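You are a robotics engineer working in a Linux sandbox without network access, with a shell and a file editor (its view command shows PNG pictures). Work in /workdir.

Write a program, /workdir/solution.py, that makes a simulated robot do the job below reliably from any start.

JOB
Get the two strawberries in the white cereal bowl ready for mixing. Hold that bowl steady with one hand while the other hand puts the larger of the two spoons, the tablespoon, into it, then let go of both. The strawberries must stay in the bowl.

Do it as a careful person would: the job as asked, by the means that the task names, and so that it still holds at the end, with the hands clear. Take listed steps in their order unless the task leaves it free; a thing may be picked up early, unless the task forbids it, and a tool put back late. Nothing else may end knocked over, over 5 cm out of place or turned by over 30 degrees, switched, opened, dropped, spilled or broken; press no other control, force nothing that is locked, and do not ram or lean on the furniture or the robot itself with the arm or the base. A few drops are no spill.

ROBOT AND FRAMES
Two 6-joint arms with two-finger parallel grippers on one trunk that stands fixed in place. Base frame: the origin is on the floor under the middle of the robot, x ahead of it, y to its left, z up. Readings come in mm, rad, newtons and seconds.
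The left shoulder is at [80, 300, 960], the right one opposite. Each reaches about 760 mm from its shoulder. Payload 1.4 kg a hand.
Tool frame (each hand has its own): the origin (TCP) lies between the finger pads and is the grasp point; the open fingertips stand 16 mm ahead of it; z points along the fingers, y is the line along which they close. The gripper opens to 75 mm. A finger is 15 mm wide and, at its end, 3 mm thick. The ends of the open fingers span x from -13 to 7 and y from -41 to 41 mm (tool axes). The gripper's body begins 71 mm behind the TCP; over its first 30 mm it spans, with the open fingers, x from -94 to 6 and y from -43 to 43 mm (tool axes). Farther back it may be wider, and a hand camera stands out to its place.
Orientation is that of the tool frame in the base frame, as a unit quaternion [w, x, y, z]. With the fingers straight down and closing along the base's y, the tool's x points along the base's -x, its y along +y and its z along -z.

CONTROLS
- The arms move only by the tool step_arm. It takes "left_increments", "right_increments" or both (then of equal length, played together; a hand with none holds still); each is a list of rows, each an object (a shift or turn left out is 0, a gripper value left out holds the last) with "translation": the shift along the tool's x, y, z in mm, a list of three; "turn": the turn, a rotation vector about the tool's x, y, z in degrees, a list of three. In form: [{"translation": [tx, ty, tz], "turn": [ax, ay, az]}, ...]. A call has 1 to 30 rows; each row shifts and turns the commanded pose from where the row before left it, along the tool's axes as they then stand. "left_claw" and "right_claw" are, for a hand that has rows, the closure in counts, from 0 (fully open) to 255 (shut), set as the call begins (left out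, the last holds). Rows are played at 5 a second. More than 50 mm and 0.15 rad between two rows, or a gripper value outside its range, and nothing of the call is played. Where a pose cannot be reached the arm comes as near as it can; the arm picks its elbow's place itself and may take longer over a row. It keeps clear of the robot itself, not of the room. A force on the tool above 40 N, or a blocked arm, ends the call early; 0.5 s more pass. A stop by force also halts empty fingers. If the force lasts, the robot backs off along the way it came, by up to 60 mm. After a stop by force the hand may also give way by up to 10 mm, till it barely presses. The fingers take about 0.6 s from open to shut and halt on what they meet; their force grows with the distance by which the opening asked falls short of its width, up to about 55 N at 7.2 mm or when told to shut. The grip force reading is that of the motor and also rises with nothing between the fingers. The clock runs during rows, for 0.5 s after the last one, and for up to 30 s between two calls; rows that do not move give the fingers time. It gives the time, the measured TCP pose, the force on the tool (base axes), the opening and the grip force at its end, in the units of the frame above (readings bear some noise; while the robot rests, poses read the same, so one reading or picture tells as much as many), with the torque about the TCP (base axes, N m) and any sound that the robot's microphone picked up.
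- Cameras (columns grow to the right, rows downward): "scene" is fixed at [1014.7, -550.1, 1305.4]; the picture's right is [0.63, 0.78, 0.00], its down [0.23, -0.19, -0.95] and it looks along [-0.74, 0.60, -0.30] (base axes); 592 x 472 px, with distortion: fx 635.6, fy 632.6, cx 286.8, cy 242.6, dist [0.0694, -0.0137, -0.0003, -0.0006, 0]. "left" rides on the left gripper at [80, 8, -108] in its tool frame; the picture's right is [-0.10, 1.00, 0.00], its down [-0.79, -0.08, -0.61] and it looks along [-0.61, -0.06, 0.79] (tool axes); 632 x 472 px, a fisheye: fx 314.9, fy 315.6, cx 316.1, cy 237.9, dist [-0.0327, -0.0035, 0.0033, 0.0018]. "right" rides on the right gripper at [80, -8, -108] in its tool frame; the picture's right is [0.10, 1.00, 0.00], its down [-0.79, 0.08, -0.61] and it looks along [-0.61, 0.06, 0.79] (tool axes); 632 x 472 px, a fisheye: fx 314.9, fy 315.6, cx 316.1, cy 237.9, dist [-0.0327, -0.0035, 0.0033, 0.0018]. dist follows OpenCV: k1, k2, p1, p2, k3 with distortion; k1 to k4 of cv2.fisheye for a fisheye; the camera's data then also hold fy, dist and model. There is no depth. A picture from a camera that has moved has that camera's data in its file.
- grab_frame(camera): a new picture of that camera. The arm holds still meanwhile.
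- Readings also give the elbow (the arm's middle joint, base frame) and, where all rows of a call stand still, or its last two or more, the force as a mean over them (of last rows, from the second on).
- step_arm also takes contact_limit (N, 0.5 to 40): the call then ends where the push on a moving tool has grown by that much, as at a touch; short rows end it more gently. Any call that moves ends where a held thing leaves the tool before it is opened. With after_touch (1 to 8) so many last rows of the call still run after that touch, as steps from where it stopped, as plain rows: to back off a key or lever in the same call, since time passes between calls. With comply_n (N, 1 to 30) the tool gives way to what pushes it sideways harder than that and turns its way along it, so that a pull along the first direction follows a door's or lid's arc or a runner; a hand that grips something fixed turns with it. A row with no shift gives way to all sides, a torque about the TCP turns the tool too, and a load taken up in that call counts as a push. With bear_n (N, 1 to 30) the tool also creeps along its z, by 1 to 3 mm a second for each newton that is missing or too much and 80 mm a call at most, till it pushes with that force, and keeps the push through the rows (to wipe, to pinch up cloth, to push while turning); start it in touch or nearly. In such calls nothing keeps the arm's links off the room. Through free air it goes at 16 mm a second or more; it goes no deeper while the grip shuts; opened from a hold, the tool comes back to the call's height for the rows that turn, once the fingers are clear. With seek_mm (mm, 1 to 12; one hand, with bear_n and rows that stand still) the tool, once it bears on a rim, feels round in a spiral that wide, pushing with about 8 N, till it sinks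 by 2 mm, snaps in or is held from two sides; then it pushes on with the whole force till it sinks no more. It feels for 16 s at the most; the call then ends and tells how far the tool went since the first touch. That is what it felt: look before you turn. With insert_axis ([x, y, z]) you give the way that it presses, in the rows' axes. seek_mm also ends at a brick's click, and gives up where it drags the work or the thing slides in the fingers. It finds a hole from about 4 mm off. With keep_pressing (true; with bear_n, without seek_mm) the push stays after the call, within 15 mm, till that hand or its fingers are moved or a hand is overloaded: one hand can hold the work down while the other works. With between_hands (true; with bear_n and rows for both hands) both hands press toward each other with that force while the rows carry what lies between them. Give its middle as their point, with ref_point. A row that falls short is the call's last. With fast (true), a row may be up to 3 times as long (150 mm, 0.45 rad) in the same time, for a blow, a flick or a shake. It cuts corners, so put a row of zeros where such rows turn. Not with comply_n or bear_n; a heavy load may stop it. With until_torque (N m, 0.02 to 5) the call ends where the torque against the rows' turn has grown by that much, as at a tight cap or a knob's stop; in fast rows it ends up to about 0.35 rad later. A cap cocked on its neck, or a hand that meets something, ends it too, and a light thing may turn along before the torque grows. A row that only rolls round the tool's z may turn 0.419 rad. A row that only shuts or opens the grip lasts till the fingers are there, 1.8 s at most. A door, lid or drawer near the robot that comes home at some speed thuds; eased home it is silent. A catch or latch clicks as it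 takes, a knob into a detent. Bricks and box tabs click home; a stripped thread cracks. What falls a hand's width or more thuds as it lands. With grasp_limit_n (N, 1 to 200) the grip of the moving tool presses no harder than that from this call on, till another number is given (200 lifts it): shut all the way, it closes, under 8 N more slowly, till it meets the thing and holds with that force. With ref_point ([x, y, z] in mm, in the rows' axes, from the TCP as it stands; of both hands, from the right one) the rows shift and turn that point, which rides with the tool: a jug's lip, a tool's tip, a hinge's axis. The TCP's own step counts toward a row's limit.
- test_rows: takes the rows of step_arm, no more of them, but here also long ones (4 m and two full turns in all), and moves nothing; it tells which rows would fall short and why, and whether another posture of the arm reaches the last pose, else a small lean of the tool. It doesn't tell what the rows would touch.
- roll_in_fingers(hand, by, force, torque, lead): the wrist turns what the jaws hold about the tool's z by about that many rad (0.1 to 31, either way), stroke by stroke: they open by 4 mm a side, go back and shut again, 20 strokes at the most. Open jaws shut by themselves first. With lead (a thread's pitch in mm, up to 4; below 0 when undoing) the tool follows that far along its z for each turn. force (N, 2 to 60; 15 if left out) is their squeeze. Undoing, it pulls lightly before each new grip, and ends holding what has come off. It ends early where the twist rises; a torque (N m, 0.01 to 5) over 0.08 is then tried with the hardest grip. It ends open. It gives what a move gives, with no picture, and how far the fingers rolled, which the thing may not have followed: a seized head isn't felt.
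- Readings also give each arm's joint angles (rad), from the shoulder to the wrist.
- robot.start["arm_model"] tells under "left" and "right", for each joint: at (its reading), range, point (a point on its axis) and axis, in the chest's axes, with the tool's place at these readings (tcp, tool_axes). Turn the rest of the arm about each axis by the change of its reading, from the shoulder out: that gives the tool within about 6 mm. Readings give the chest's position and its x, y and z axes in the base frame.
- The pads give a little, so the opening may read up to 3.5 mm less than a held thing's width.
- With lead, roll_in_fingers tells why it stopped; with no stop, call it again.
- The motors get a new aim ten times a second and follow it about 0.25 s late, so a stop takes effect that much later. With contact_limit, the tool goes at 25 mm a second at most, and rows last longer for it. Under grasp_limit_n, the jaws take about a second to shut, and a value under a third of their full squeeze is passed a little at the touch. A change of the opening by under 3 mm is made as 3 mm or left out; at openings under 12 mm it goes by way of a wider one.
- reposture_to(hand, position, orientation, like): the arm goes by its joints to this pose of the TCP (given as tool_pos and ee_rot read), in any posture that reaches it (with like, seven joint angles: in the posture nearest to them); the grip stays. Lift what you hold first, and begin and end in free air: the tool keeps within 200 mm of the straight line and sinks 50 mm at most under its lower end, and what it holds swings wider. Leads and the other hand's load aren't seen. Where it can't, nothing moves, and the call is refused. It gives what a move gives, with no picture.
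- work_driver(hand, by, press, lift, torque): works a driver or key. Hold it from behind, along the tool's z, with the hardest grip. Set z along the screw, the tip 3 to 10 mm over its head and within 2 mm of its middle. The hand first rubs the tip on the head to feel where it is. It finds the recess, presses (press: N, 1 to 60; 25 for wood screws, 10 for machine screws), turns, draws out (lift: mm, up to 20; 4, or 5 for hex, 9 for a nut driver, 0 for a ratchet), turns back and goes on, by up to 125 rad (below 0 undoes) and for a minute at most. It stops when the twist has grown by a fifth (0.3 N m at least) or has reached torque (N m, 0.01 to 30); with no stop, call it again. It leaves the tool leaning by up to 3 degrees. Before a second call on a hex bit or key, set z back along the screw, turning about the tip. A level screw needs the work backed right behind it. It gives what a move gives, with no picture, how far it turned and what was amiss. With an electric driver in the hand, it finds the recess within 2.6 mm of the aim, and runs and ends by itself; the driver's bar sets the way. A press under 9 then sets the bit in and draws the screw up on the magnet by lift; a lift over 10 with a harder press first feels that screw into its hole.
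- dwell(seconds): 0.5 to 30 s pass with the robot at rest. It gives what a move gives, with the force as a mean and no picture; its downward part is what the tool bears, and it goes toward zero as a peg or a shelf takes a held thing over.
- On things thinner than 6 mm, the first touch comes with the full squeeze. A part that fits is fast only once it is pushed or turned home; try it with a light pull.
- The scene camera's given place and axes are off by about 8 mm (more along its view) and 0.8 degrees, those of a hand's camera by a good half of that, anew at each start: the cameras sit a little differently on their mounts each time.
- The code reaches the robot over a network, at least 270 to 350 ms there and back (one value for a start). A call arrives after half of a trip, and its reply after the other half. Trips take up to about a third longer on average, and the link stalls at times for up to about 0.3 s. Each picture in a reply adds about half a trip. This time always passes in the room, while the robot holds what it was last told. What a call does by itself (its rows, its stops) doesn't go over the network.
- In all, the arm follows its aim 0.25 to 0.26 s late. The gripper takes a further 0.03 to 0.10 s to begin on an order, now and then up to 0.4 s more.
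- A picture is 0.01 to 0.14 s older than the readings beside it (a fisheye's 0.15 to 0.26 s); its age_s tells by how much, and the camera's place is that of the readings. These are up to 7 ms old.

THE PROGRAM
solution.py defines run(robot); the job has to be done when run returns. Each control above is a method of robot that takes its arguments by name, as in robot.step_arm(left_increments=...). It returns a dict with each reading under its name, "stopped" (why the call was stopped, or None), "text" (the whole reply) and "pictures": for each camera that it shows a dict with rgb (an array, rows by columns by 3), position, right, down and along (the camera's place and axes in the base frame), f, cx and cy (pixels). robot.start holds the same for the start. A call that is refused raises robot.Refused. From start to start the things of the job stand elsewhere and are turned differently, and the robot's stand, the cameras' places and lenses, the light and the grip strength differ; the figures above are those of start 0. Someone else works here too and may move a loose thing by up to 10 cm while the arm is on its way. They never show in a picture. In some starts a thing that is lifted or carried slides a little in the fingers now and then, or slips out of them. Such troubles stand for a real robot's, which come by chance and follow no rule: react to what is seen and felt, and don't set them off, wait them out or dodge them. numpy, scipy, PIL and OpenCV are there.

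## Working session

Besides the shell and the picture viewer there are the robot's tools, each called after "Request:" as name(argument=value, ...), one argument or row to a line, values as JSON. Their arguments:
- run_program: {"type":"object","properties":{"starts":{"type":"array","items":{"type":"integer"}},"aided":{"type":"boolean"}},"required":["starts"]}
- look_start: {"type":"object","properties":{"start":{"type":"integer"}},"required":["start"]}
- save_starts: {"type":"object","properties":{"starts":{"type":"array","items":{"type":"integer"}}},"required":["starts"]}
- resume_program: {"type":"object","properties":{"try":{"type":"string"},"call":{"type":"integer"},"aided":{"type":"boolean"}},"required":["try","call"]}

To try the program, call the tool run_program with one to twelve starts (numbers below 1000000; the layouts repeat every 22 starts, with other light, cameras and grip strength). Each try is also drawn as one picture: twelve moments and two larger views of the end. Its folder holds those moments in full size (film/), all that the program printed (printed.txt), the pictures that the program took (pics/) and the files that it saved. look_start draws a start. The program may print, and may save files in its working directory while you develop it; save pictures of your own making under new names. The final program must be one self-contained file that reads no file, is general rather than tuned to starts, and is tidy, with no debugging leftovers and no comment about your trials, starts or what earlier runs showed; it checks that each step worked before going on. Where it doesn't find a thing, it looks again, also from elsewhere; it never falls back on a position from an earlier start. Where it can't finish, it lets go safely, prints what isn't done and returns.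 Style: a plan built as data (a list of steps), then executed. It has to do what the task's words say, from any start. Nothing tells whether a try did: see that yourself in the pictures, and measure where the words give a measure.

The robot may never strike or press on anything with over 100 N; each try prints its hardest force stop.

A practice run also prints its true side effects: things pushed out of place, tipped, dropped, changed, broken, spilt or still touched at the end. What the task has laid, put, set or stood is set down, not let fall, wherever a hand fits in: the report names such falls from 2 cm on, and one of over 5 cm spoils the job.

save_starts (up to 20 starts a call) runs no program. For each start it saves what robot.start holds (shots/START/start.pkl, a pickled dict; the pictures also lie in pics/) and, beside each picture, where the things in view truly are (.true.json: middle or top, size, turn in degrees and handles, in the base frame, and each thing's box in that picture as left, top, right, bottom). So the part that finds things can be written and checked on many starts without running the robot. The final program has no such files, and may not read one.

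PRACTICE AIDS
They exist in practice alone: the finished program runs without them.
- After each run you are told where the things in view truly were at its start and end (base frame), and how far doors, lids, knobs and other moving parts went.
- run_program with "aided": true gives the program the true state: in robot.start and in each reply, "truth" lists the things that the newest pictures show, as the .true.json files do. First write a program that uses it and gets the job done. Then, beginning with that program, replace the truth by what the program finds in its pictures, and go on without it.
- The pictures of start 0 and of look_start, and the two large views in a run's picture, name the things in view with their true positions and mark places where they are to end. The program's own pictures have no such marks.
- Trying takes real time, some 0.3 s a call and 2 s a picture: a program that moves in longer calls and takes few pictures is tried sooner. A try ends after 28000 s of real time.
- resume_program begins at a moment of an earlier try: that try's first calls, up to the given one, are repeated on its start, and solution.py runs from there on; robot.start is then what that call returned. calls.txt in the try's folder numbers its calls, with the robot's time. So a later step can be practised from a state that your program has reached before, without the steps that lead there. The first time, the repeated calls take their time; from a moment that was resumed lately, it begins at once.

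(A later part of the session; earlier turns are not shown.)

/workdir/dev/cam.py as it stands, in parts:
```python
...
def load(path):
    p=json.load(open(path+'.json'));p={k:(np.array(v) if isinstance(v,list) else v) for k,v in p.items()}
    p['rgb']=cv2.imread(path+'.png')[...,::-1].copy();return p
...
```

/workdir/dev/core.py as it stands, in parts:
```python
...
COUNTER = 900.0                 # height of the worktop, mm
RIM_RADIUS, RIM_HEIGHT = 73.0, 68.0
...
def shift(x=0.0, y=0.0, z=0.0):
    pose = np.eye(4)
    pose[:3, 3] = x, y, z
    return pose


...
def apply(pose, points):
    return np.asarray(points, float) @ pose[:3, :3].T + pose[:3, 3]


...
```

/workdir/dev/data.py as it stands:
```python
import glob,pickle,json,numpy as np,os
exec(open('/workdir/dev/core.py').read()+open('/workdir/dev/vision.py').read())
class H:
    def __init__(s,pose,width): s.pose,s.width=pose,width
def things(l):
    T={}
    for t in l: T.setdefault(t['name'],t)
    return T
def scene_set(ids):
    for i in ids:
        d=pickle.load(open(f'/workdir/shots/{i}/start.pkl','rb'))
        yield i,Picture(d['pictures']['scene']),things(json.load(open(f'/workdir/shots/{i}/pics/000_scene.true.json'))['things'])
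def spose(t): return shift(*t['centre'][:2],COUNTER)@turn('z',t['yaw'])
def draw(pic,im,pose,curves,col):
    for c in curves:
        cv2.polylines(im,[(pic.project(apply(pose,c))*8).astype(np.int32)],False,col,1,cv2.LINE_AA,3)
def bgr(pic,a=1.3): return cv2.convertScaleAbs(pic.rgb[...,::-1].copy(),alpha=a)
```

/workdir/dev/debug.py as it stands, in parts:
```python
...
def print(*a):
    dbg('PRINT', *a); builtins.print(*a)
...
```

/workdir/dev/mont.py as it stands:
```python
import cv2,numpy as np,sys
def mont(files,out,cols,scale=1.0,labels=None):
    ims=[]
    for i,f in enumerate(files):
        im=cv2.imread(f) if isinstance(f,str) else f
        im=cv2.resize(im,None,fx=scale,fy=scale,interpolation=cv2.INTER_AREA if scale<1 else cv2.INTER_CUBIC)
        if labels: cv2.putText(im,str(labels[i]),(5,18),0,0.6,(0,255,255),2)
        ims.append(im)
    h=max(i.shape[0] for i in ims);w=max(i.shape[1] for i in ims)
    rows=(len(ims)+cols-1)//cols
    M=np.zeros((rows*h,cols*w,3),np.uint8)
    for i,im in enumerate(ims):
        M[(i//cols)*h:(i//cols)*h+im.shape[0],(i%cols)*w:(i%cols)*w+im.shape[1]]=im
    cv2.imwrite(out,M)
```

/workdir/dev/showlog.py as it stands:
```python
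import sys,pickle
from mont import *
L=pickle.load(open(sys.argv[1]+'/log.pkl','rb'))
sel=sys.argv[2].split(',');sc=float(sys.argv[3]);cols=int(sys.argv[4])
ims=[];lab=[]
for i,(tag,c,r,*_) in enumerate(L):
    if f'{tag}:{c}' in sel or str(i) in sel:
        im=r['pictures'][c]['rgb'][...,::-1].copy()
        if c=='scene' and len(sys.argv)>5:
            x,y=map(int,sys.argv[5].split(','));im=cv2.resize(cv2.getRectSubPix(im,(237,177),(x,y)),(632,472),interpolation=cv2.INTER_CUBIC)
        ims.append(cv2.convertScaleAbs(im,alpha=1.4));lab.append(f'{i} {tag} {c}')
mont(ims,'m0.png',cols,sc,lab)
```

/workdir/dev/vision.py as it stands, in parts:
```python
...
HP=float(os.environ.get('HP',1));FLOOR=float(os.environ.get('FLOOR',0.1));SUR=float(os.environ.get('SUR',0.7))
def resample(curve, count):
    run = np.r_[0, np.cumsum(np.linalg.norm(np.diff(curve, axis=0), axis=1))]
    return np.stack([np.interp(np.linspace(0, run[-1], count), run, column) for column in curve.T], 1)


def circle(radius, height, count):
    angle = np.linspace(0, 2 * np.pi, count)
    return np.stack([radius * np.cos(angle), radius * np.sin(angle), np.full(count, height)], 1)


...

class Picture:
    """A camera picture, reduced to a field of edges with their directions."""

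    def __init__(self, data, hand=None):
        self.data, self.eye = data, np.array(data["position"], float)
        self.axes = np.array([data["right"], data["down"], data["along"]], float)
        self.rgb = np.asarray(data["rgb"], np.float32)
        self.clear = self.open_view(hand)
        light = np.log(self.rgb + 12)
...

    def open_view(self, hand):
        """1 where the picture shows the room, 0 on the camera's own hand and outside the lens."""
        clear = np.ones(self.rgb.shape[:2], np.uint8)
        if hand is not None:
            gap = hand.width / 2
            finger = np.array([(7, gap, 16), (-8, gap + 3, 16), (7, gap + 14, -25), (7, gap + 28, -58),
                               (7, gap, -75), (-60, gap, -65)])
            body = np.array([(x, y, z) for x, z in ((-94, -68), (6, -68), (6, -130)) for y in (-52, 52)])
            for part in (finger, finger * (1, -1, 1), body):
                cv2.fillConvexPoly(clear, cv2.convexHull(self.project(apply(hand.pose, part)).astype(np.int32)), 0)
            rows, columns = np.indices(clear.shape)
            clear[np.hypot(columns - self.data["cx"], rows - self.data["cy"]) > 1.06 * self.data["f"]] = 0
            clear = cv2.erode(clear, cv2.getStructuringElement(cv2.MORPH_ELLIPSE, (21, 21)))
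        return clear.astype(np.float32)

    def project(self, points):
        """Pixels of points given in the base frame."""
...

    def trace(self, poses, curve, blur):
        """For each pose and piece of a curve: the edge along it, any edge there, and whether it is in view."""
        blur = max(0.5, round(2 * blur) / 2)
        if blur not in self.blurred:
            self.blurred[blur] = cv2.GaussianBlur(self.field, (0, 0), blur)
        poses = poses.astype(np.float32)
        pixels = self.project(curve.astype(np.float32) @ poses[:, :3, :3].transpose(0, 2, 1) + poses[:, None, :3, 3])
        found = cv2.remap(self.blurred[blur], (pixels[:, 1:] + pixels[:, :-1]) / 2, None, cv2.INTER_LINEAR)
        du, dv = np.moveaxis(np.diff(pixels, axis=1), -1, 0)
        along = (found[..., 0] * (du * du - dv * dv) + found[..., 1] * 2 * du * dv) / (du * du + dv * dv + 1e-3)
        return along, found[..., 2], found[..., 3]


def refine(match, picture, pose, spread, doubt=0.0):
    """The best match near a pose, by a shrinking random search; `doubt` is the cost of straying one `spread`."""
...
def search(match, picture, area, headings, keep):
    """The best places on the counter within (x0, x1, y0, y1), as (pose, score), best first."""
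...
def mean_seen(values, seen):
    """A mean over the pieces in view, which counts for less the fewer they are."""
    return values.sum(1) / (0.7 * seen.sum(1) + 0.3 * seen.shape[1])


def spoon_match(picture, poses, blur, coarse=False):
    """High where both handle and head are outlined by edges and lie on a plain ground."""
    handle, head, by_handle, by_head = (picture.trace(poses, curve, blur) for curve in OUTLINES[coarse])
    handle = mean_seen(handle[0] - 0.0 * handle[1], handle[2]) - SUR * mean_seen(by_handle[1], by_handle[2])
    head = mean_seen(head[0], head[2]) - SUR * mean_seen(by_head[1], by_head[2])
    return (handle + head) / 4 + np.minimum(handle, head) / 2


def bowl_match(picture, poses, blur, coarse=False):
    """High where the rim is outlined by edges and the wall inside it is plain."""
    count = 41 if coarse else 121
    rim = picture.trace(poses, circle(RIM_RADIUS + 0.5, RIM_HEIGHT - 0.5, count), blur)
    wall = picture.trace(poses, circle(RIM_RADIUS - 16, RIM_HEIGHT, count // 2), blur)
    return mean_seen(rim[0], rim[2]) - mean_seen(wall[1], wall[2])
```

```bash
cd /workdir/dev && python showlog.py ../runs/007_start44 0,1 1 2 && cp m0.png a.png && python showlog.py ../runs/007_start50 0,1 1 2 && cp m0.png b.png && python showlog.py ../runs/007_start59 0,1 1 2 && cp m0.png c.png && python showlog.py ../runs/007_start63 0,1 1 2 && python -c "
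from mont import *
mont(['a.png','b.png','c.png','m0.png'],'m0.png',2,0.72)"
```

```text
(no output)
```

View /workdir/dev/m0.png

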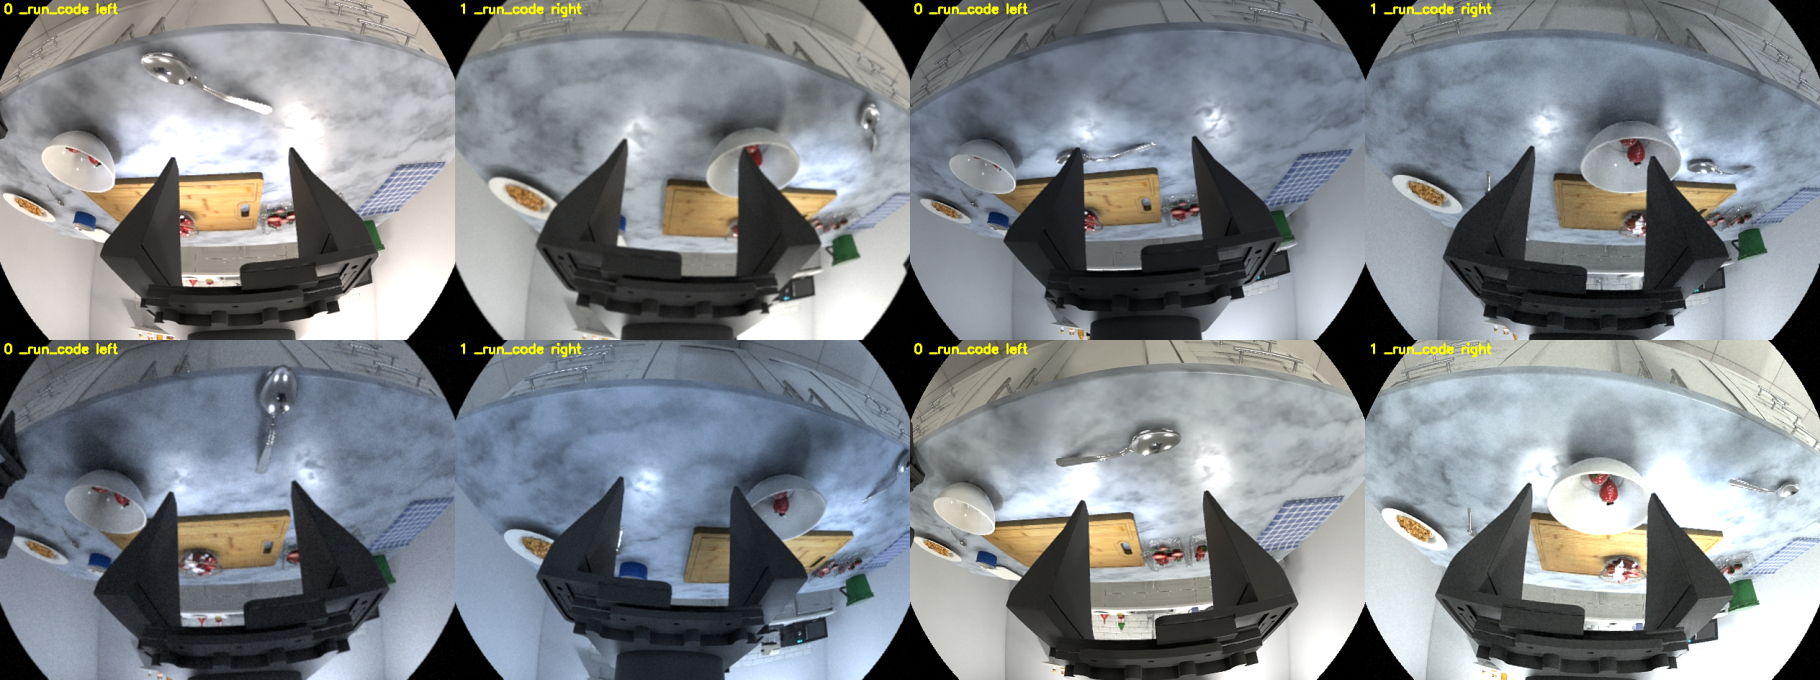

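```bash
cd /workdir/dev && python - <<'E'
s=open('vision.py').read()
old=s[s.index("class Picture:"):s.index("    def open_view")]
new='''def slope_of(layer, blur):
    layer = cv2.GaussianBlur(layer, (0, 0), blur)
    return cv2.Sobel(layer, -1, 1, 0) + 1j * cv2.Sobel(layer, -1, 0, 1)


class Picture:
    """A camera picture, reduced to a field of sharp edges with their directions."""

    def __init__(self, data, hand=None):
        self.data, self.eye = data, np.array(data["position"], float)
        self.axes = np.array([data["right"], data["down"], data["along"]], float)
        self.rgb = np.asarray(data["rgb"], np.float32)
        self.light = np.log(self.rgb + 12)
        self.clear = self.open_view(hand)
        fine, coarse = slope_of(self.light.mean(2), 0.8), slope_of(self.light.mean(2), 2.5)
        energy = np.maximum((fine * np.conj(fine - coarse)).real, 0)
        strength = energy / (energy + FLOOR + 8 * np.percentile(energy[self.clear > 0], 40))
        edges = -strength * np.exp(2j * np.angle(fine))
        warmth = cv2.GaussianBlur(self.light[..., 0] - self.light[..., 2], (0, 0), 1.5)
        clutter = np.maximum(strength, np.clip(4 * warmth - 1.2, 0, 1))
        self.field = np.dstack([edges.real, edges.imag, clutter, np.ones_like(clutter)]).astype(np.float32)
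        self.blurred = {}

    def hide(self, outline, outside=False):
        """Leave out of account what shows within a closed line in the room, or outside it."""
        mask = np.full(self.clear.shape, not outside, np.uint8)
        cv2.fillPoly(mask, [np.clip(self.project(outline), -9999, 9999).astype(np.int32)], int(outside))
        self.clear, self.blurred = self.clear * cv2.erode(mask, np.ones((5, 5))), {}

    def hide_bowl(self, bowl):
        points = apply(bowl, np.vstack([circle(radius, height, 40) for radius, height in BOWL_OUTSIDE]))
        self.hide(points[cv2.convexHull(self.project(points).astype(np.float32), returnPoints=False)[:, 0]])

    def keep_counter(self, edge):
        corners = np.array([(edge, -700), (edge, 700), (edge + 500, 700), (edge + 500, -700), (edge, -700)])
        self.hide(resample(np.c_[corners, np.full(5, COUNTER)], 381), outside=True)

'''
s=s.replace(old,new)
s=s.replace("cv2.GaussianBlur(self.field, (0, 0), blur)","cv2.GaussianBlur(self.field * self.clear[..., None], (0, 0), blur)")
s=s.replace("def resample(","BOWL_OUTSIDE=((76,68),(72,48),(62,27),(45,10),(32,0))\ndef resample(",1)
s+='''

def find_edge(picture, bowl):
    """The x of the counter's front edge: the first long line across, coming from the bowl."""
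    xs, ys = np.arange(bowl[0, 3] + 20, 200, -2.0), np.arange(-500, 500, 3.0)
    pixels = picture.project(np.stack(np.meshgrid(xs, ys, [COUNTER], indexing="ij"), -1)[:, :, 0]).astype(np.float32)
    colour = cv2.blur(cv2.remap(cv2.GaussianBlur(picture.light, (0, 0), 0.8), pixels, None, cv2.INTER_LINEAR), (15, 1))
    seen = cv2.erode(cv2.remap(picture.clear, pixels, None, cv2.INTER_NEAREST), np.ones((11, 15)))[2:-2] > 0
    step = colour[4:] - colour[:-4]
    step = np.abs(step.mean(2)) + 3 * np.abs(step[..., 0] - step[..., 2])
    step = cv2.dilate(step, np.ones((5, 1)))
    line = np.array([np.percentile(row[ok], 30) if ok.sum() > 50 else 0 for row, ok in zip(step, seen)])
    return xs[2:-2], line
'''
open('vision.py','w').write(s)
s=open('data.py').read()
s+='''
def log_set(pattern,cam=None,tag=None):
    for f in sorted(glob.glob('/workdir/runs/'+pattern+'/log.pkl')):
        for k,e in enumerate(pickle.load(open(f,'rb'))):
            t,c,r,Lp,Rp=e[:5];w=e[5:] or (75,75)
            if (cam and c not in cam) or (tag and not any(x in t for x in tag.split(','))): continue
            h={'left':H(Lp,w[0]),'right':H(Rp,w[1]),'scene':None}[c]
            p=Picture(r['pictures'][c],h);p.L,p.R,p.cam,p.tag=Lp,Rp,c,t
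            yield f.split('/')[3]+':%d'%k,p,things(r.get('truth',[]))
def bpose(t): return shift(*t['centre'][:2],COUNTER)
'''
open('data.py','w').write(s)
E
cat > t_edge.py <<'E'
from data import *
import itertools
rows=[]
for i,p,T in itertools.chain(log_set('007*','left'),log_set('007*','right'),scene_set(range(0,22))):
    B=search(bowl_match,p,(330,760,-420,200),[0],2)
    b=T['dessert bowl']['centre'];p.hide_bowl(B[0][0])
    xs,l=find_edge(p,B[0][0]);e=b[0]-155
    prof=np.interp(np.arange(-60,120,2)+e,xs[::-1],l[::-1])
    print(i,(B[0][0][:2,3]-b[:2]).round(),round(B[0][1],2),round(B[1][1],2),'|',' '.join('%2d'%min(99,100*prof[k:k+3].max()) for k in range(12,60,3)),'rest',round(prof[45:].max(),2))
E
python t_edge.py
```

```text
007_start44:0 [-187. -149.] 0.34 0.31 |  4  5  6  3  3  3  3  3  3  3  3  3  3  3  3  3 rest 0.03
007_start45:0 [-12.  16.] 0.23 0.19 |  7  7 16 25 32 24 22  8  3  3  2  2  2  2  2  2 rest 0.04
007_start48:0 [ 53. -64.] 0.22 0.15 | 10  5 14 41 40 25 16  3  2  2  3  2  2  2  3  3 rest 0.05
007_start50:0 [165. 132.] 0.2 0.15 |  6 14 44 45 29 24  6  2  2  2  2  2  2  3  3  3 rest 0.04
007_start52:0 [1. 6.] 0.43 0.18 | 12 10 13 38 41 37 27 11  3  3  2  3  2  2  2  2 rest 0.06
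007_start55:0 [-14.   5.] 0.45 0.15 |  8 39 44 42 18  9  3  3  2  3  3  3  3  2  2  3 rest 0.06
007_start58:0 [-21.  19.] 0.19 0.18 |  6  7 16 30 39 38 19  8  3  3  2  2  3  3  3  3 rest 0.05
007_start59:0 [ 224. -107.] 0.26 0.25 |  4 17 44 44 27 19  9  5  4  3  4  4  4  4  3  3 rest 0.06
007_start62:0 [ 30. -26.] 0.38 0.22 | 13  6  3  3 27 42 41 31 16  8  3  2  3  3  3  3 rest 0.04
007_start63:0 [-0. 14.] 0.54 0.19 |  4  3 38 44 43 27 25  7  2  2  2  2  2  2  2  3 rest 0.05
007_start44:1 [10.  0.] 0.36 0.13 |  5  6  8 31 37 34 26 18  4  3  2  2  3  2  3  3 rest 0.04
007_start45:1 [12. -3.] 0.36 0.25 |  4  4  7 21 36 34 28 18  5  4  3  3  3  3  3  3 rest 0.05
007_start48:1 [25.  4.] 0.31 0.16 | 12  8  6 12 13 17 17 16  6  4  4  3  2  2  2  3 rest 0.04
007_start50:1 [-1. -5.] 0.48 0.25 |  7  4 46 46 46 26 25  4  3  4  4  3  3  3  3  3 rest 0.06
007_start52:1 [-2. -7.] 0.35 0.17 |  7  7 13 30 31 30 20  5  4  3  2  2  2  2  3  3 rest 0.05
007_start55:1 [-12.  -6.] 0.24 0.18 |  4 32 42 28 18 10  3  2  2  2  2  3  3  3  3  3 rest 0.05
007_start58:1 [9. 5.] 0.31 0.15 |  9  6  5 17 39 40 40 37 11  3  2  2  2  2  2  3 rest 0.03
007_start59:1 [ 3. -1.] 0.32 0.14 |  8  7  7 10 23 27 21 14  7  4  3  3  3  3  3  3 rest 0.04
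007_start62:1 [-0. -8.] 0.49 0.13 |  8  9 37 40 38 27 18  4  3  3  2  3  3  3  3  3 rest 0.06
007_start63:1 [11. -4.] 0.27 0.14 |  4  5 12 19 32 31 26  9  6  5  3  3  3  3  3  3 rest 0.06
0 [3. 8.] 0.46 0.08 |  1  4  7 10 28 43 42 21  4  2  2  3  4  3  3  2 rest 0.05
1 [-12.  -6.] 0.54 0.21 |  4 11 20 40 40 16  8  5  3  2  1  1  2  2  1  1 rest 0.02
2 [11. -1.] 0.75 0.1 |  3  3  3  4  9 24 25 12 14  3  2  2  2  2  2  2 rest 0.06
3 [-6. -8.] 0.47 0.12 |  3 10 79 94 94 61  5  2  2  2  2  2  2  1  2  2 rest 0.07
4 [-32.  21.] 0.47 0.19 | 74 56 16  3  2  2  2  2  2  2  2  2  2  2  2  2 rest 0.04
5 [-0.  2.] 0.61 0.16 |  4  7 16 16 44 52 12  3  2  2  2  2  2  1  1  1 rest 0.04
6 [19.  6.] 0.62 0.1 | 22 18  2  2  2  3  2 17 99 99 99 48  3  2  2  2 rest 0.49
7 [-2. -7.] 0.71 0.17 |  3  3  3 17 72 91 91 63  8  2  2  2  2  2  2  2 rest 0.04
8 [-23. -10.] 0.54 0.14 | 15 16 54 97 83 15  3  2  1  1  2  2  2  2  3  2 rest 0.04
9 [ 12. -12.] 0.61 0.15 |  4  4  4 19 49 53 41 35 35 13  5  2  2  2  2  2 rest 0.04
10 [17.  2.] 0.65 0.13 | 12 11  5  1  2  2  7 31 39 38 19  5  4  3  3  2 rest 0.05
11 [-30.  10.] 0.4 0.11 | 19  2  1  1  2  2  2  2  2  2  2  2  2  2  2  3 rest 0.04
12 [42. 30.] 0.55 0.17 |  2  2  2  1  1  1  1  1  1  1  5 18 31 32 32 26 rest 0.33
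13 [8. 1.] 0.53 0.11 |  5  6 11 20 25 26 43 43 42 22  4  2  3  3  3  2 rest 0.04
14 [13. 28.] 0.55 0.14 | 13  5  3  2  2  3 24 32 35 26  6  3  2  2  2  2 rest 0.06
15 [22. -3.] 0.57 0.17 |  2  2  3  3  2  3  4  4  9 11 41 45 24  6  4  3 rest 0.46
16 [-15.   2.] 0.47 0.13 |  3  9 18 42 46 20  6  3  2  2  2  2  2  2  2  3 rest 0.04
17 [0. 4.] 0.62 0.06 |  5  5  4  7 65 77 77 44  6  4  3  3  3  3  2  3 rest 0.07
18 [ 24. -19.] 0.54 0.21 | 26 21 11  3  2  2  2  4 21 32 41 44 28  7  3  2 rest 0.44
19 [-15.  17.] 0.68 0.1 |  1  9 18 19 17  7  2  2  2  2  2  2  3  3  3  3 rest 0.05
20 [-19.  -6.] 0.47 0.1 | 14 14 38 38 22  5  3  3  3  3  3  4  4  3  3  3 rest 0.04
21 [ -2. -11.] 0.55 0.16 |  3  3  2 17 59 92 86 52  4  3  3  2  2  2  3  3 rest 0.05
```

```bash
cd /workdir/dev && python - <<'E'
s=open('vision.py').read()
old=s[s.index("        fine, coarse = slope_of"):s.index("    def hide(")]
new='''        fine, coarse = slope_of(self.light.mean(2), 0.8), slope_of(self.light.mean(2), 2.5)
        self.energy, self.lie = np.maximum((fine * np.conj(fine - coarse)).real, 0), -np.exp(2j * np.angle(fine))
        self.grain = 8 * np.percentile(self.energy[self.clear > 0], 40)
        red, green, blue = cv2.split(cv2.GaussianBlur(self.light, (0, 0), 1.2))
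        self.coloured, self.red = np.clip(4 * (red - blue) - 1.2, 0, 1), red - green > 0.55
        self.fields = {}

    def field(self, floor, blur):
        """Per pixel: the edge's direction as a doubled angle, any edge or colour, and whether it is in view."""
        blur = max(0.5, round(2 * blur) / 2)
        if (floor, blur) not in self.fields:
            strength = self.energy / (self.energy + self.grain + floor)
            layers = [strength * self.lie.real, strength * self.lie.imag, np.maximum(strength, self.coloured), strength * 0 + 1]
            self.fields[floor, blur] = cv2.GaussianBlur((np.dstack(layers) * self.clear[..., None]).astype(np.float32), (0, 0), blur)
        return self.fields[floor, blur]

'''
s=s.replace(old,new).replace("self.clear, self.blurred = ","self.clear, self.fields = ")
old=s[s.index("    def trace("):s.index("        poses = poses.astype")]
s=s.replace(old,'''    def trace(self, poses, curve, field):
        """For each pose and piece of a curve: the edge along it, any edge there, and whether it is in view."""
''').replace("cv2.remap(self.blurred[blur],","cv2.remap(field,")
s=s.replace("picture.trace(poses, curve, blur) for","picture.trace(poses, curve, picture.field(FLOOR, blur)) for")
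old=s[s.index("def bowl_match"):s.index("def find_edge")]
s=s.replace(old,'''def bowl_match(picture, poses, blur, coarse=False):
    """High where the rim is outlined by edges and the wall inside it is plain."""
    count, field = 41 if coarse else 121, picture.field(BFLOOR, blur)
    rim = picture.trace(poses, circle(RIM_RADIUS + 0.5, RIM_HEIGHT - 1, count), field)
    wall = picture.trace(poses, circle(RIM_RADIUS - 10, RIM_HEIGHT - 16, count // 2), field)
    return mean_seen(rim[0], rim[2]) - BW * mean_seen(wall[1], wall[2])


''').replace("def resample(","BFLOOR=float(os.environ.get('BFLOOR',0.005));BW=float(os.environ.get('BW',0.7))\ndef resample(",1)
old=s[s.index("    return xs[2:-2], line"):]
s=s.replace(old,'''    strong = np.flatnonzero(line > 0.13)
    if not len(strong):
        return None
    return float(xs[2:-2][strong[0] + np.argmax(line[strong[0]:] > 0.6 * line[strong[0]:strong[0] + 6].max())] - 5)
''')
open('vision.py','w').write(s)
E
cat > t_bowl.py <<'E'
from data import *
import itertools,sys
for i,p,T in itertools.chain(log_set('007*','left'),log_set('007*','right'),log_set('006*','right','hover,near,above'),scene_set(range(0,10))):
    if 'dessert bowl' not in T: continue
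    B=search(bowl_match,p,(330,760,-420,200),[0],3)
    b=T['dessert bowl']['centre']
    z,sz=refine(bowl_match,p,B[0][0],(8,8,6,0,0,0))
    p.hide_bowl(B[0][0]);e=find_edge(p,B[0][0])
    print(i,p.cam,p.tag[:8],(B[0][0][:2,3]-b[:2]).round(),round(B[0][1],2),[round(s,2) for q,s in B if np.linalg.norm(q[:2,3]-b[:2])>50][:1],'free',(z[:3,3]-[*b[:2],900]).round(),round(sz,2),'edge',e and round(e-b[0]+155)) if hasattr(p,'cam') else print(i,(B[0][0][:2,3]-b[:2]).round(),round(B[0][1],2),round(B[1][1],2),'free',(z[:3,3]-[*b[:2],900]).round(),e and round(e-b[0]+155))
E
python t_bowl.py
```

```text
007_start44:0 left _run_cod [ 11. -25.] 0.32 [0.29] free [-4. -4. 17.] 0.58 edge -1
007_start45:0 left _run_cod [-13.  17.] 0.42 [0.25] free [ -1.   2. -12.] 0.6 edge -3
007_start48:0 left _run_cod [ 53. -67.] 0.32 [0.32] free [ 54. -69.  -1.] 0.32 edge -7
007_start50:0 left _run_cod [-28.  33.] 0.22 [0.14] free [ 14.   3. -21.] 0.67 edge -10
007_start52:0 left _run_cod [1. 5.] 0.57 [0.21] free [-3. 11.  4.] 0.65 edge -1
007_start55:0 left _run_cod [-13.   4.] 0.63 [0.2] free [-8. -6. -4.] 0.64 edge -21
007_start58:0 left _run_cod [-19.  19.] 0.33 [0.18] free [ -7.   7. -10.] 0.63 edge -7
007_start59:0 left _run_cod [-9. 10.] 0.45 [0.11] free [-9. 11.  1.] 0.45 edge -17
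007_start62:0 left _run_cod [ 17. -19.] 0.48 [0.12] free [ 4. -0. 13.] 0.63 edge 1
007_start63:0 left _run_cod [ 1. 13.] 0.73 [0.09] free [ 4.  4. -3.] 0.72 edge -3
007_start44:1 right _run_cod [5. 1.] 0.48 [0.19] free [4. 1. 1.] 0.48 edge 1
007_start45:1 right _run_cod [12. -4.] 0.43 [0.15] free [-1. -4.  9.] 0.54 edge 0
007_start48:1 right _run_cod [25.  5.] 0.29 [0.19] free [ 5. -1. 15.] 0.52 edge 3
007_start50:1 right _run_cod [-0. -5.] 0.61 [0.19] free [-0. -5. -0.] 0.61 edge -4
007_start52:1 right _run_cod [-1. -7.] 0.55 [0.19] free [ 3. -6. -3.] 0.63 edge -5
007_start55:1 right _run_cod [-12.  -6.] 0.39 [0.19] free [-2. -7. -9.] 0.64 edge -16
007_start58:1 right _run_cod [9. 5.] 0.38 [0.13] free [-2.  3.  9.] 0.51 edge 5
007_start59:1 right _run_cod [ 4. -1.] 0.48 [0.12] free [ 4. -0. -1.] 0.48 edge 0
007_start62:1 right _run_cod [-0. -8.] 0.5 [0.2] free [-1. -8.  0.] 0.5 edge -10
007_start63:1 right _run_cod [24. -2.] 0.35 [0.14] free [-5. -1. 12.] 0.61 edge -2
006_start0:9 right hover [6. 5.] 0.4 [0.07] free [1. 1. 7.] 0.73 edge -2
006_start0:10 right near [6. 6.] 0.33 [0.08] free [0. 1. 7.] 0.57 edge -2
006_start0:23 right above [6. 8.] 0.41 [0.09] free [4. 7. 1.] 0.45 edge None
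006_start1:16 right hover [ 3. -4.] 0.28 [0.13] free [  8.  -4. -17.] 0.64 edge -1
006_start1:17 right near [ 1. -0.] 0.19 [0.11] free [  8.  -3. -14.] 0.5 edge 1
006_start1:30 right above [ -8. -12.] 0.17 [0.09] free [  8.  -0. -13.] 0.34 edge 2
006_start5:9 right hover [ 0. -0.] 0.46 [0.18] free [ 4. -2. -8.] 0.7 edge 8
006_start5:10 right near [ 1. -1.] 0.31 [0.15] free [ 4. -1. -7.] 0.64 edge 7
006_start9:17 right hover [-0.  1.] 0.53 [0.16] free [ 0.  3. -5.] 0.66 edge 2
006_start9:18 right near [-1.  3.] 0.44 [0.16] free [-0.  5. -4.] 0.51 edge 3
006_start9:31 right above [-1.  4.] 0.27 [0.13] free [ 1.  6. -4.] 0.37 edge 1
0 [3. 7.] 0.69 0.13 free [15. -4.  8.] -1
1 [-13.  -7.] 0.6 0.13 free [ 33. -11.  18.] -15
2 [10. -1.] 0.81 0.8 free [ 4. -1. -3.] -2
3 [-6. -8.] 0.62 0.62 free [28. -2. 20.] -12
4 [-26.  21.] 0.62 0.61 free [-1.  5. 15.] -34
5 [0. 1.] 0.66 0.1 free [18.  7.  9.] -8
6 [19.  5.] 0.77 0.11 free [20.  7.  1.] 23
7 [-3. -7.] 0.75 0.14 free [ 4. -4.  4.] 1
8 [-24. -11.] 0.6 0.13 free [18. 12. 16.] -16
9 [ 15. -13.] 0.71 0.14 free [ 17. -15.   2.] 11
```

```bash
cd /workdir/dev && cat > t_fing.py <<'E'
from data import *
from mont import mont
res={'left':[],'right':[]};ims=[]
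for i,p,T in log_set('007*','left,right'):
    P=p.L if p.cam=='left' else p.R
    g=cv2.GaussianBlur(p.rgb.mean(2),(0,0),0.7)
    tips=[]
    for sg in(-1,1):
        u,v=p.project(apply(P,[(5,39*sg,16)]))[0].astype(int)
        sub=g[v-30:v+25,u-30:u+30];thr=(np.percentile(sub,5)+np.percentile(sub,70))/2
        n,lab=cv2.connectedComponents((sub<thr).astype(np.uint8));k=np.bincount(lab[-1][lab[-1]>0]).argmax()
        ys,xs=np.nonzero(lab==k);t=ys.min();tips+=[xs[ys<=t+2].mean()-30,t-30]
    res[p.cam].append(tips)
    if len(ims)<4:
        im=cv2.resize(bgr(p,1.6),None,fx=3,fy=3,interpolation=cv2.INTER_CUBIC)
        for sg in(-1,1):
            for c,col in(([(7,37.5,16),(7,37.5,-50)],(0,255,0)),([(-8,37.5,16),(-8,37.5,-50)],(0,0,255)),([(7,37.5,16),(-8,37.5,16),(-8,41,16),(7,41,16),(7,37.5,16)],(255,255,0)),([(7,41,16),(7,51.5,-25)],(255,0,255))):
                cv2.polylines(im,[(p.project(apply(P,resample(np.array(c,float),20 if len(c)==2 else 60)*(1,sg,1)))*3+1).astype(np.int32)],False,col,1)
        ims.append(im[150*3:380*3,130*3:520*3])
for k,v in res.items(): print(k,np.round(v,1).tolist(),np.mean(v,0),np.std(v,0))
mont(ims,'m0.png',2,0.8)
E
python t_fing.py
```

```text
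left [[5.7, 8.0, 6.8, 8.0], [3.7, -30.0, 5.8, -11.0], [-4.9, -15.0, 9.3, -16.0], [-4.6, -4.0, -3.0, -5.0], [-0.6, 6.0, 8.0, 6.0], [-4.5, 3.0, -0.2, 2.0], [6.8, -21.0, 3.5, -5.0], [5.7, 2.0, 12.3, 0.0], [-0.5, 3.0, -11.4, 5.0], [5.9, 12.0, -21.5, -30.0]] [ 1.27644076 -3.6         0.95956914 -4.6       ] [ 4.59048663 13.10877569  9.92980867 11.15526781]
right [[3.0, -2.0, 16.9, -7.0], [-1.3, 7.0, 1.3, 8.0], [2.6, 2.0, 5.1, 2.0], [-2.9, 6.0, 0.5, 8.0], [4.5, 2.0, 4.2, 2.0], [-6.6, -1.0, -2.4, -1.0], [-2.7, -11.0, -16.2, -11.0], [-2.2, -4.0, 23.6, -30.0], [-4.8, -3.0, 9.6, -10.0], [-5.6, 4.0, 1.6, 4.0]] [-1.59541335  0.          4.42431729 -3.5       ] [ 3.61485229  5.09901951 10.26324243 10.95673309]
```

View /workdir/dev/m0.png

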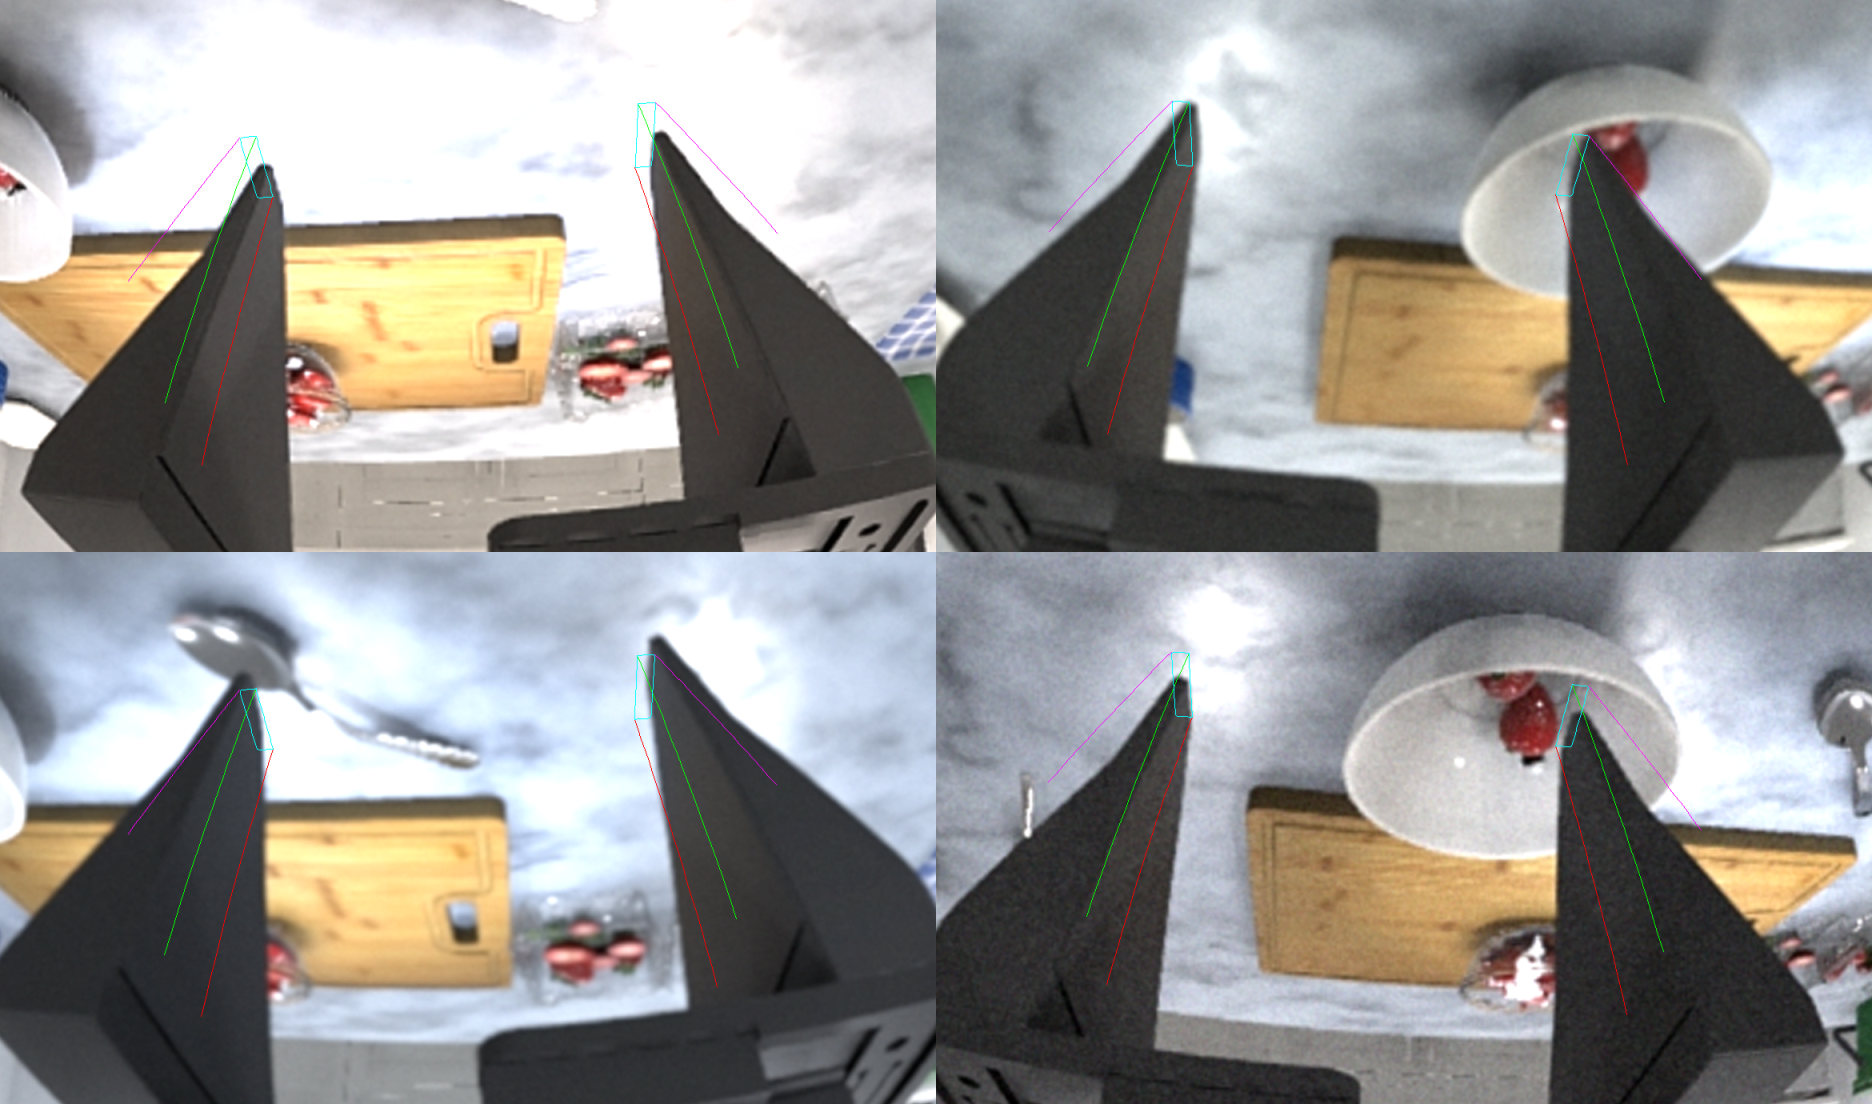

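```bash
cd /workdir/dev && cat > t_fing2.py <<'E'
from data import *
from mont import mont
from scipy.optimize import minimize
D=[]
for i,p,T in log_set('007*','left,right'):
    P=p.L if p.cam=='left' else p.R;p.clear[:]=1;D.append((p,P))
def curve(q):
    c=np.array([(q[0],37.5,-25),(q[1],37.5,16),(q[2],37.5,16),(q[2],q[3],16),(7,q[4],-4),(7,q[5],-22),(7,q[6],-40)])
    return resample(c,81)
q=np.array([-30,-8,5,41,44,54,62.])
def mk(q):
    c=curve(q)
    def m(p,poses,blur):
        f=p.field(0.3,blur);return sum(p.trace(poses,c*(1,s,1),f)[0].mean(1) for s in(1,-1))/2
    return m
poses=[P for p,P in D]
for it,bl in enumerate((6,4,3,2,1.5,1,1)):
    for _ in range(2):
        r=minimize(lambda q:-np.mean([mk(q)(p,X[None],bl)[0] for (p,P),X in zip(D,poses)]),q,method='Powell',options=dict(maxiter=2,xtol=0.05),bounds=[(a-4,a+4) for a in q]);q=r.x
    R_=[refine(mk(q),p,P,(4,4,4,0,0,0),0.005) for p,P in D]
    off=np.array([(np.linalg.inv(P)@X)[:3,3] for (p,P),(X,s) in zip(D,R_)])
    poses=[P@shift(*(o-off.mean(0))) for (p,P),o in zip(D,off)]
    print(q.round(1),round(r.fun,2),off.mean(0).round(1),off.std(0).round(1))
print(np.c_[off,[s for X,s in R_]].round(2))
ims=[]
for (p,P),(X,s) in list(zip(D,R_))[:4]:
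    im=cv2.resize(bgr(p,1.6),None,fx=3,fy=3,interpolation=cv2.INTER_CUBIC)
    for sg in(-1,1): cv2.polylines(im,[(p.project(apply(X,curve(q)*(1,sg,1)))*3+1).astype(np.int32)],False,(0,255,0),1)
    ims.append(im[150*3:380*3,130*3:520*3])
mont(ims,'m0.png',2,0.6)
E
python t_fing2.py
```

```text
[-29.9  -0.1   3.3  40.6  40.2  46.5  56.1] -0.11 [-0.3  0.3  3.4] [3.4 2.4 4.1]
[-33.3  -3.8   4.2  40.9  42.   47.6  55.6] -0.22 [0.1 0.4 0.2] [3.5 2.4 4.2]
[-33.1  -4.3   4.3  41.   42.2  47.5  55.7] -0.29 [0.  0.4 0.2] [3.5 2.4 4.2]
[-33.8  -4.5   5.2  40.5  42.3  47.6  55.6] -0.4 [ 0.1  0.4 -0.3] [3.5 2.4 4.3]
[-34.   -4.5   5.2  40.6  42.2  47.6  55.6] -0.48 [ 0.1  0.4 -0.3] [3.5 2.4 4.3]
[-34.1  -4.4   5.2  40.6  42.3  47.6  55.7] -0.57 [ 0.1  0.4 -0.4] [3.5 2.4 4.3]
[-34.1  -4.5   5.2  40.6  42.3  47.5  55.7] -0.58 [ 0.1  0.4 -0.4] [3.5 2.4 4.2]
[[-3.74  2.42 -1.67  0.51]
 [ 1.16  1.71  0.36  0.49]
 [ 7.03  1.44 -3.13  0.53]
 [-2.86  0.06 -1.94  0.52]
 [ 9.13  2.75 -2.53  0.54]
 [-0.41  1.53 -0.46  0.5 ]
 [ 0.06 -1.02  3.6   0.46]
 [-1.92 -0.75 -3.31  0.51]
 [ 0.31  1.7  -5.95  0.54]
 [-2.1   2.27  1.5   0.56]
 [ 0.16 -1.12 -2.29  0.51]
 [ 0.92 -2.6  -1.35  0.53]
 [-0.45  2.49  5.5   0.57]
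 [ 2.57 -2.19  5.38  0.53]
 [ 1.78  4.63 -3.77  0.51]
 [-2.13 -2.77  6.75  0.5 ]
 [-7.48 -4.56  8.6   0.49]
 [ 2.01 -1.39 -0.2   0.46]
 [-2.93  4.09 -7.35  0.52]
 [ 0.82 -1.31 -4.94  0.53]]
```

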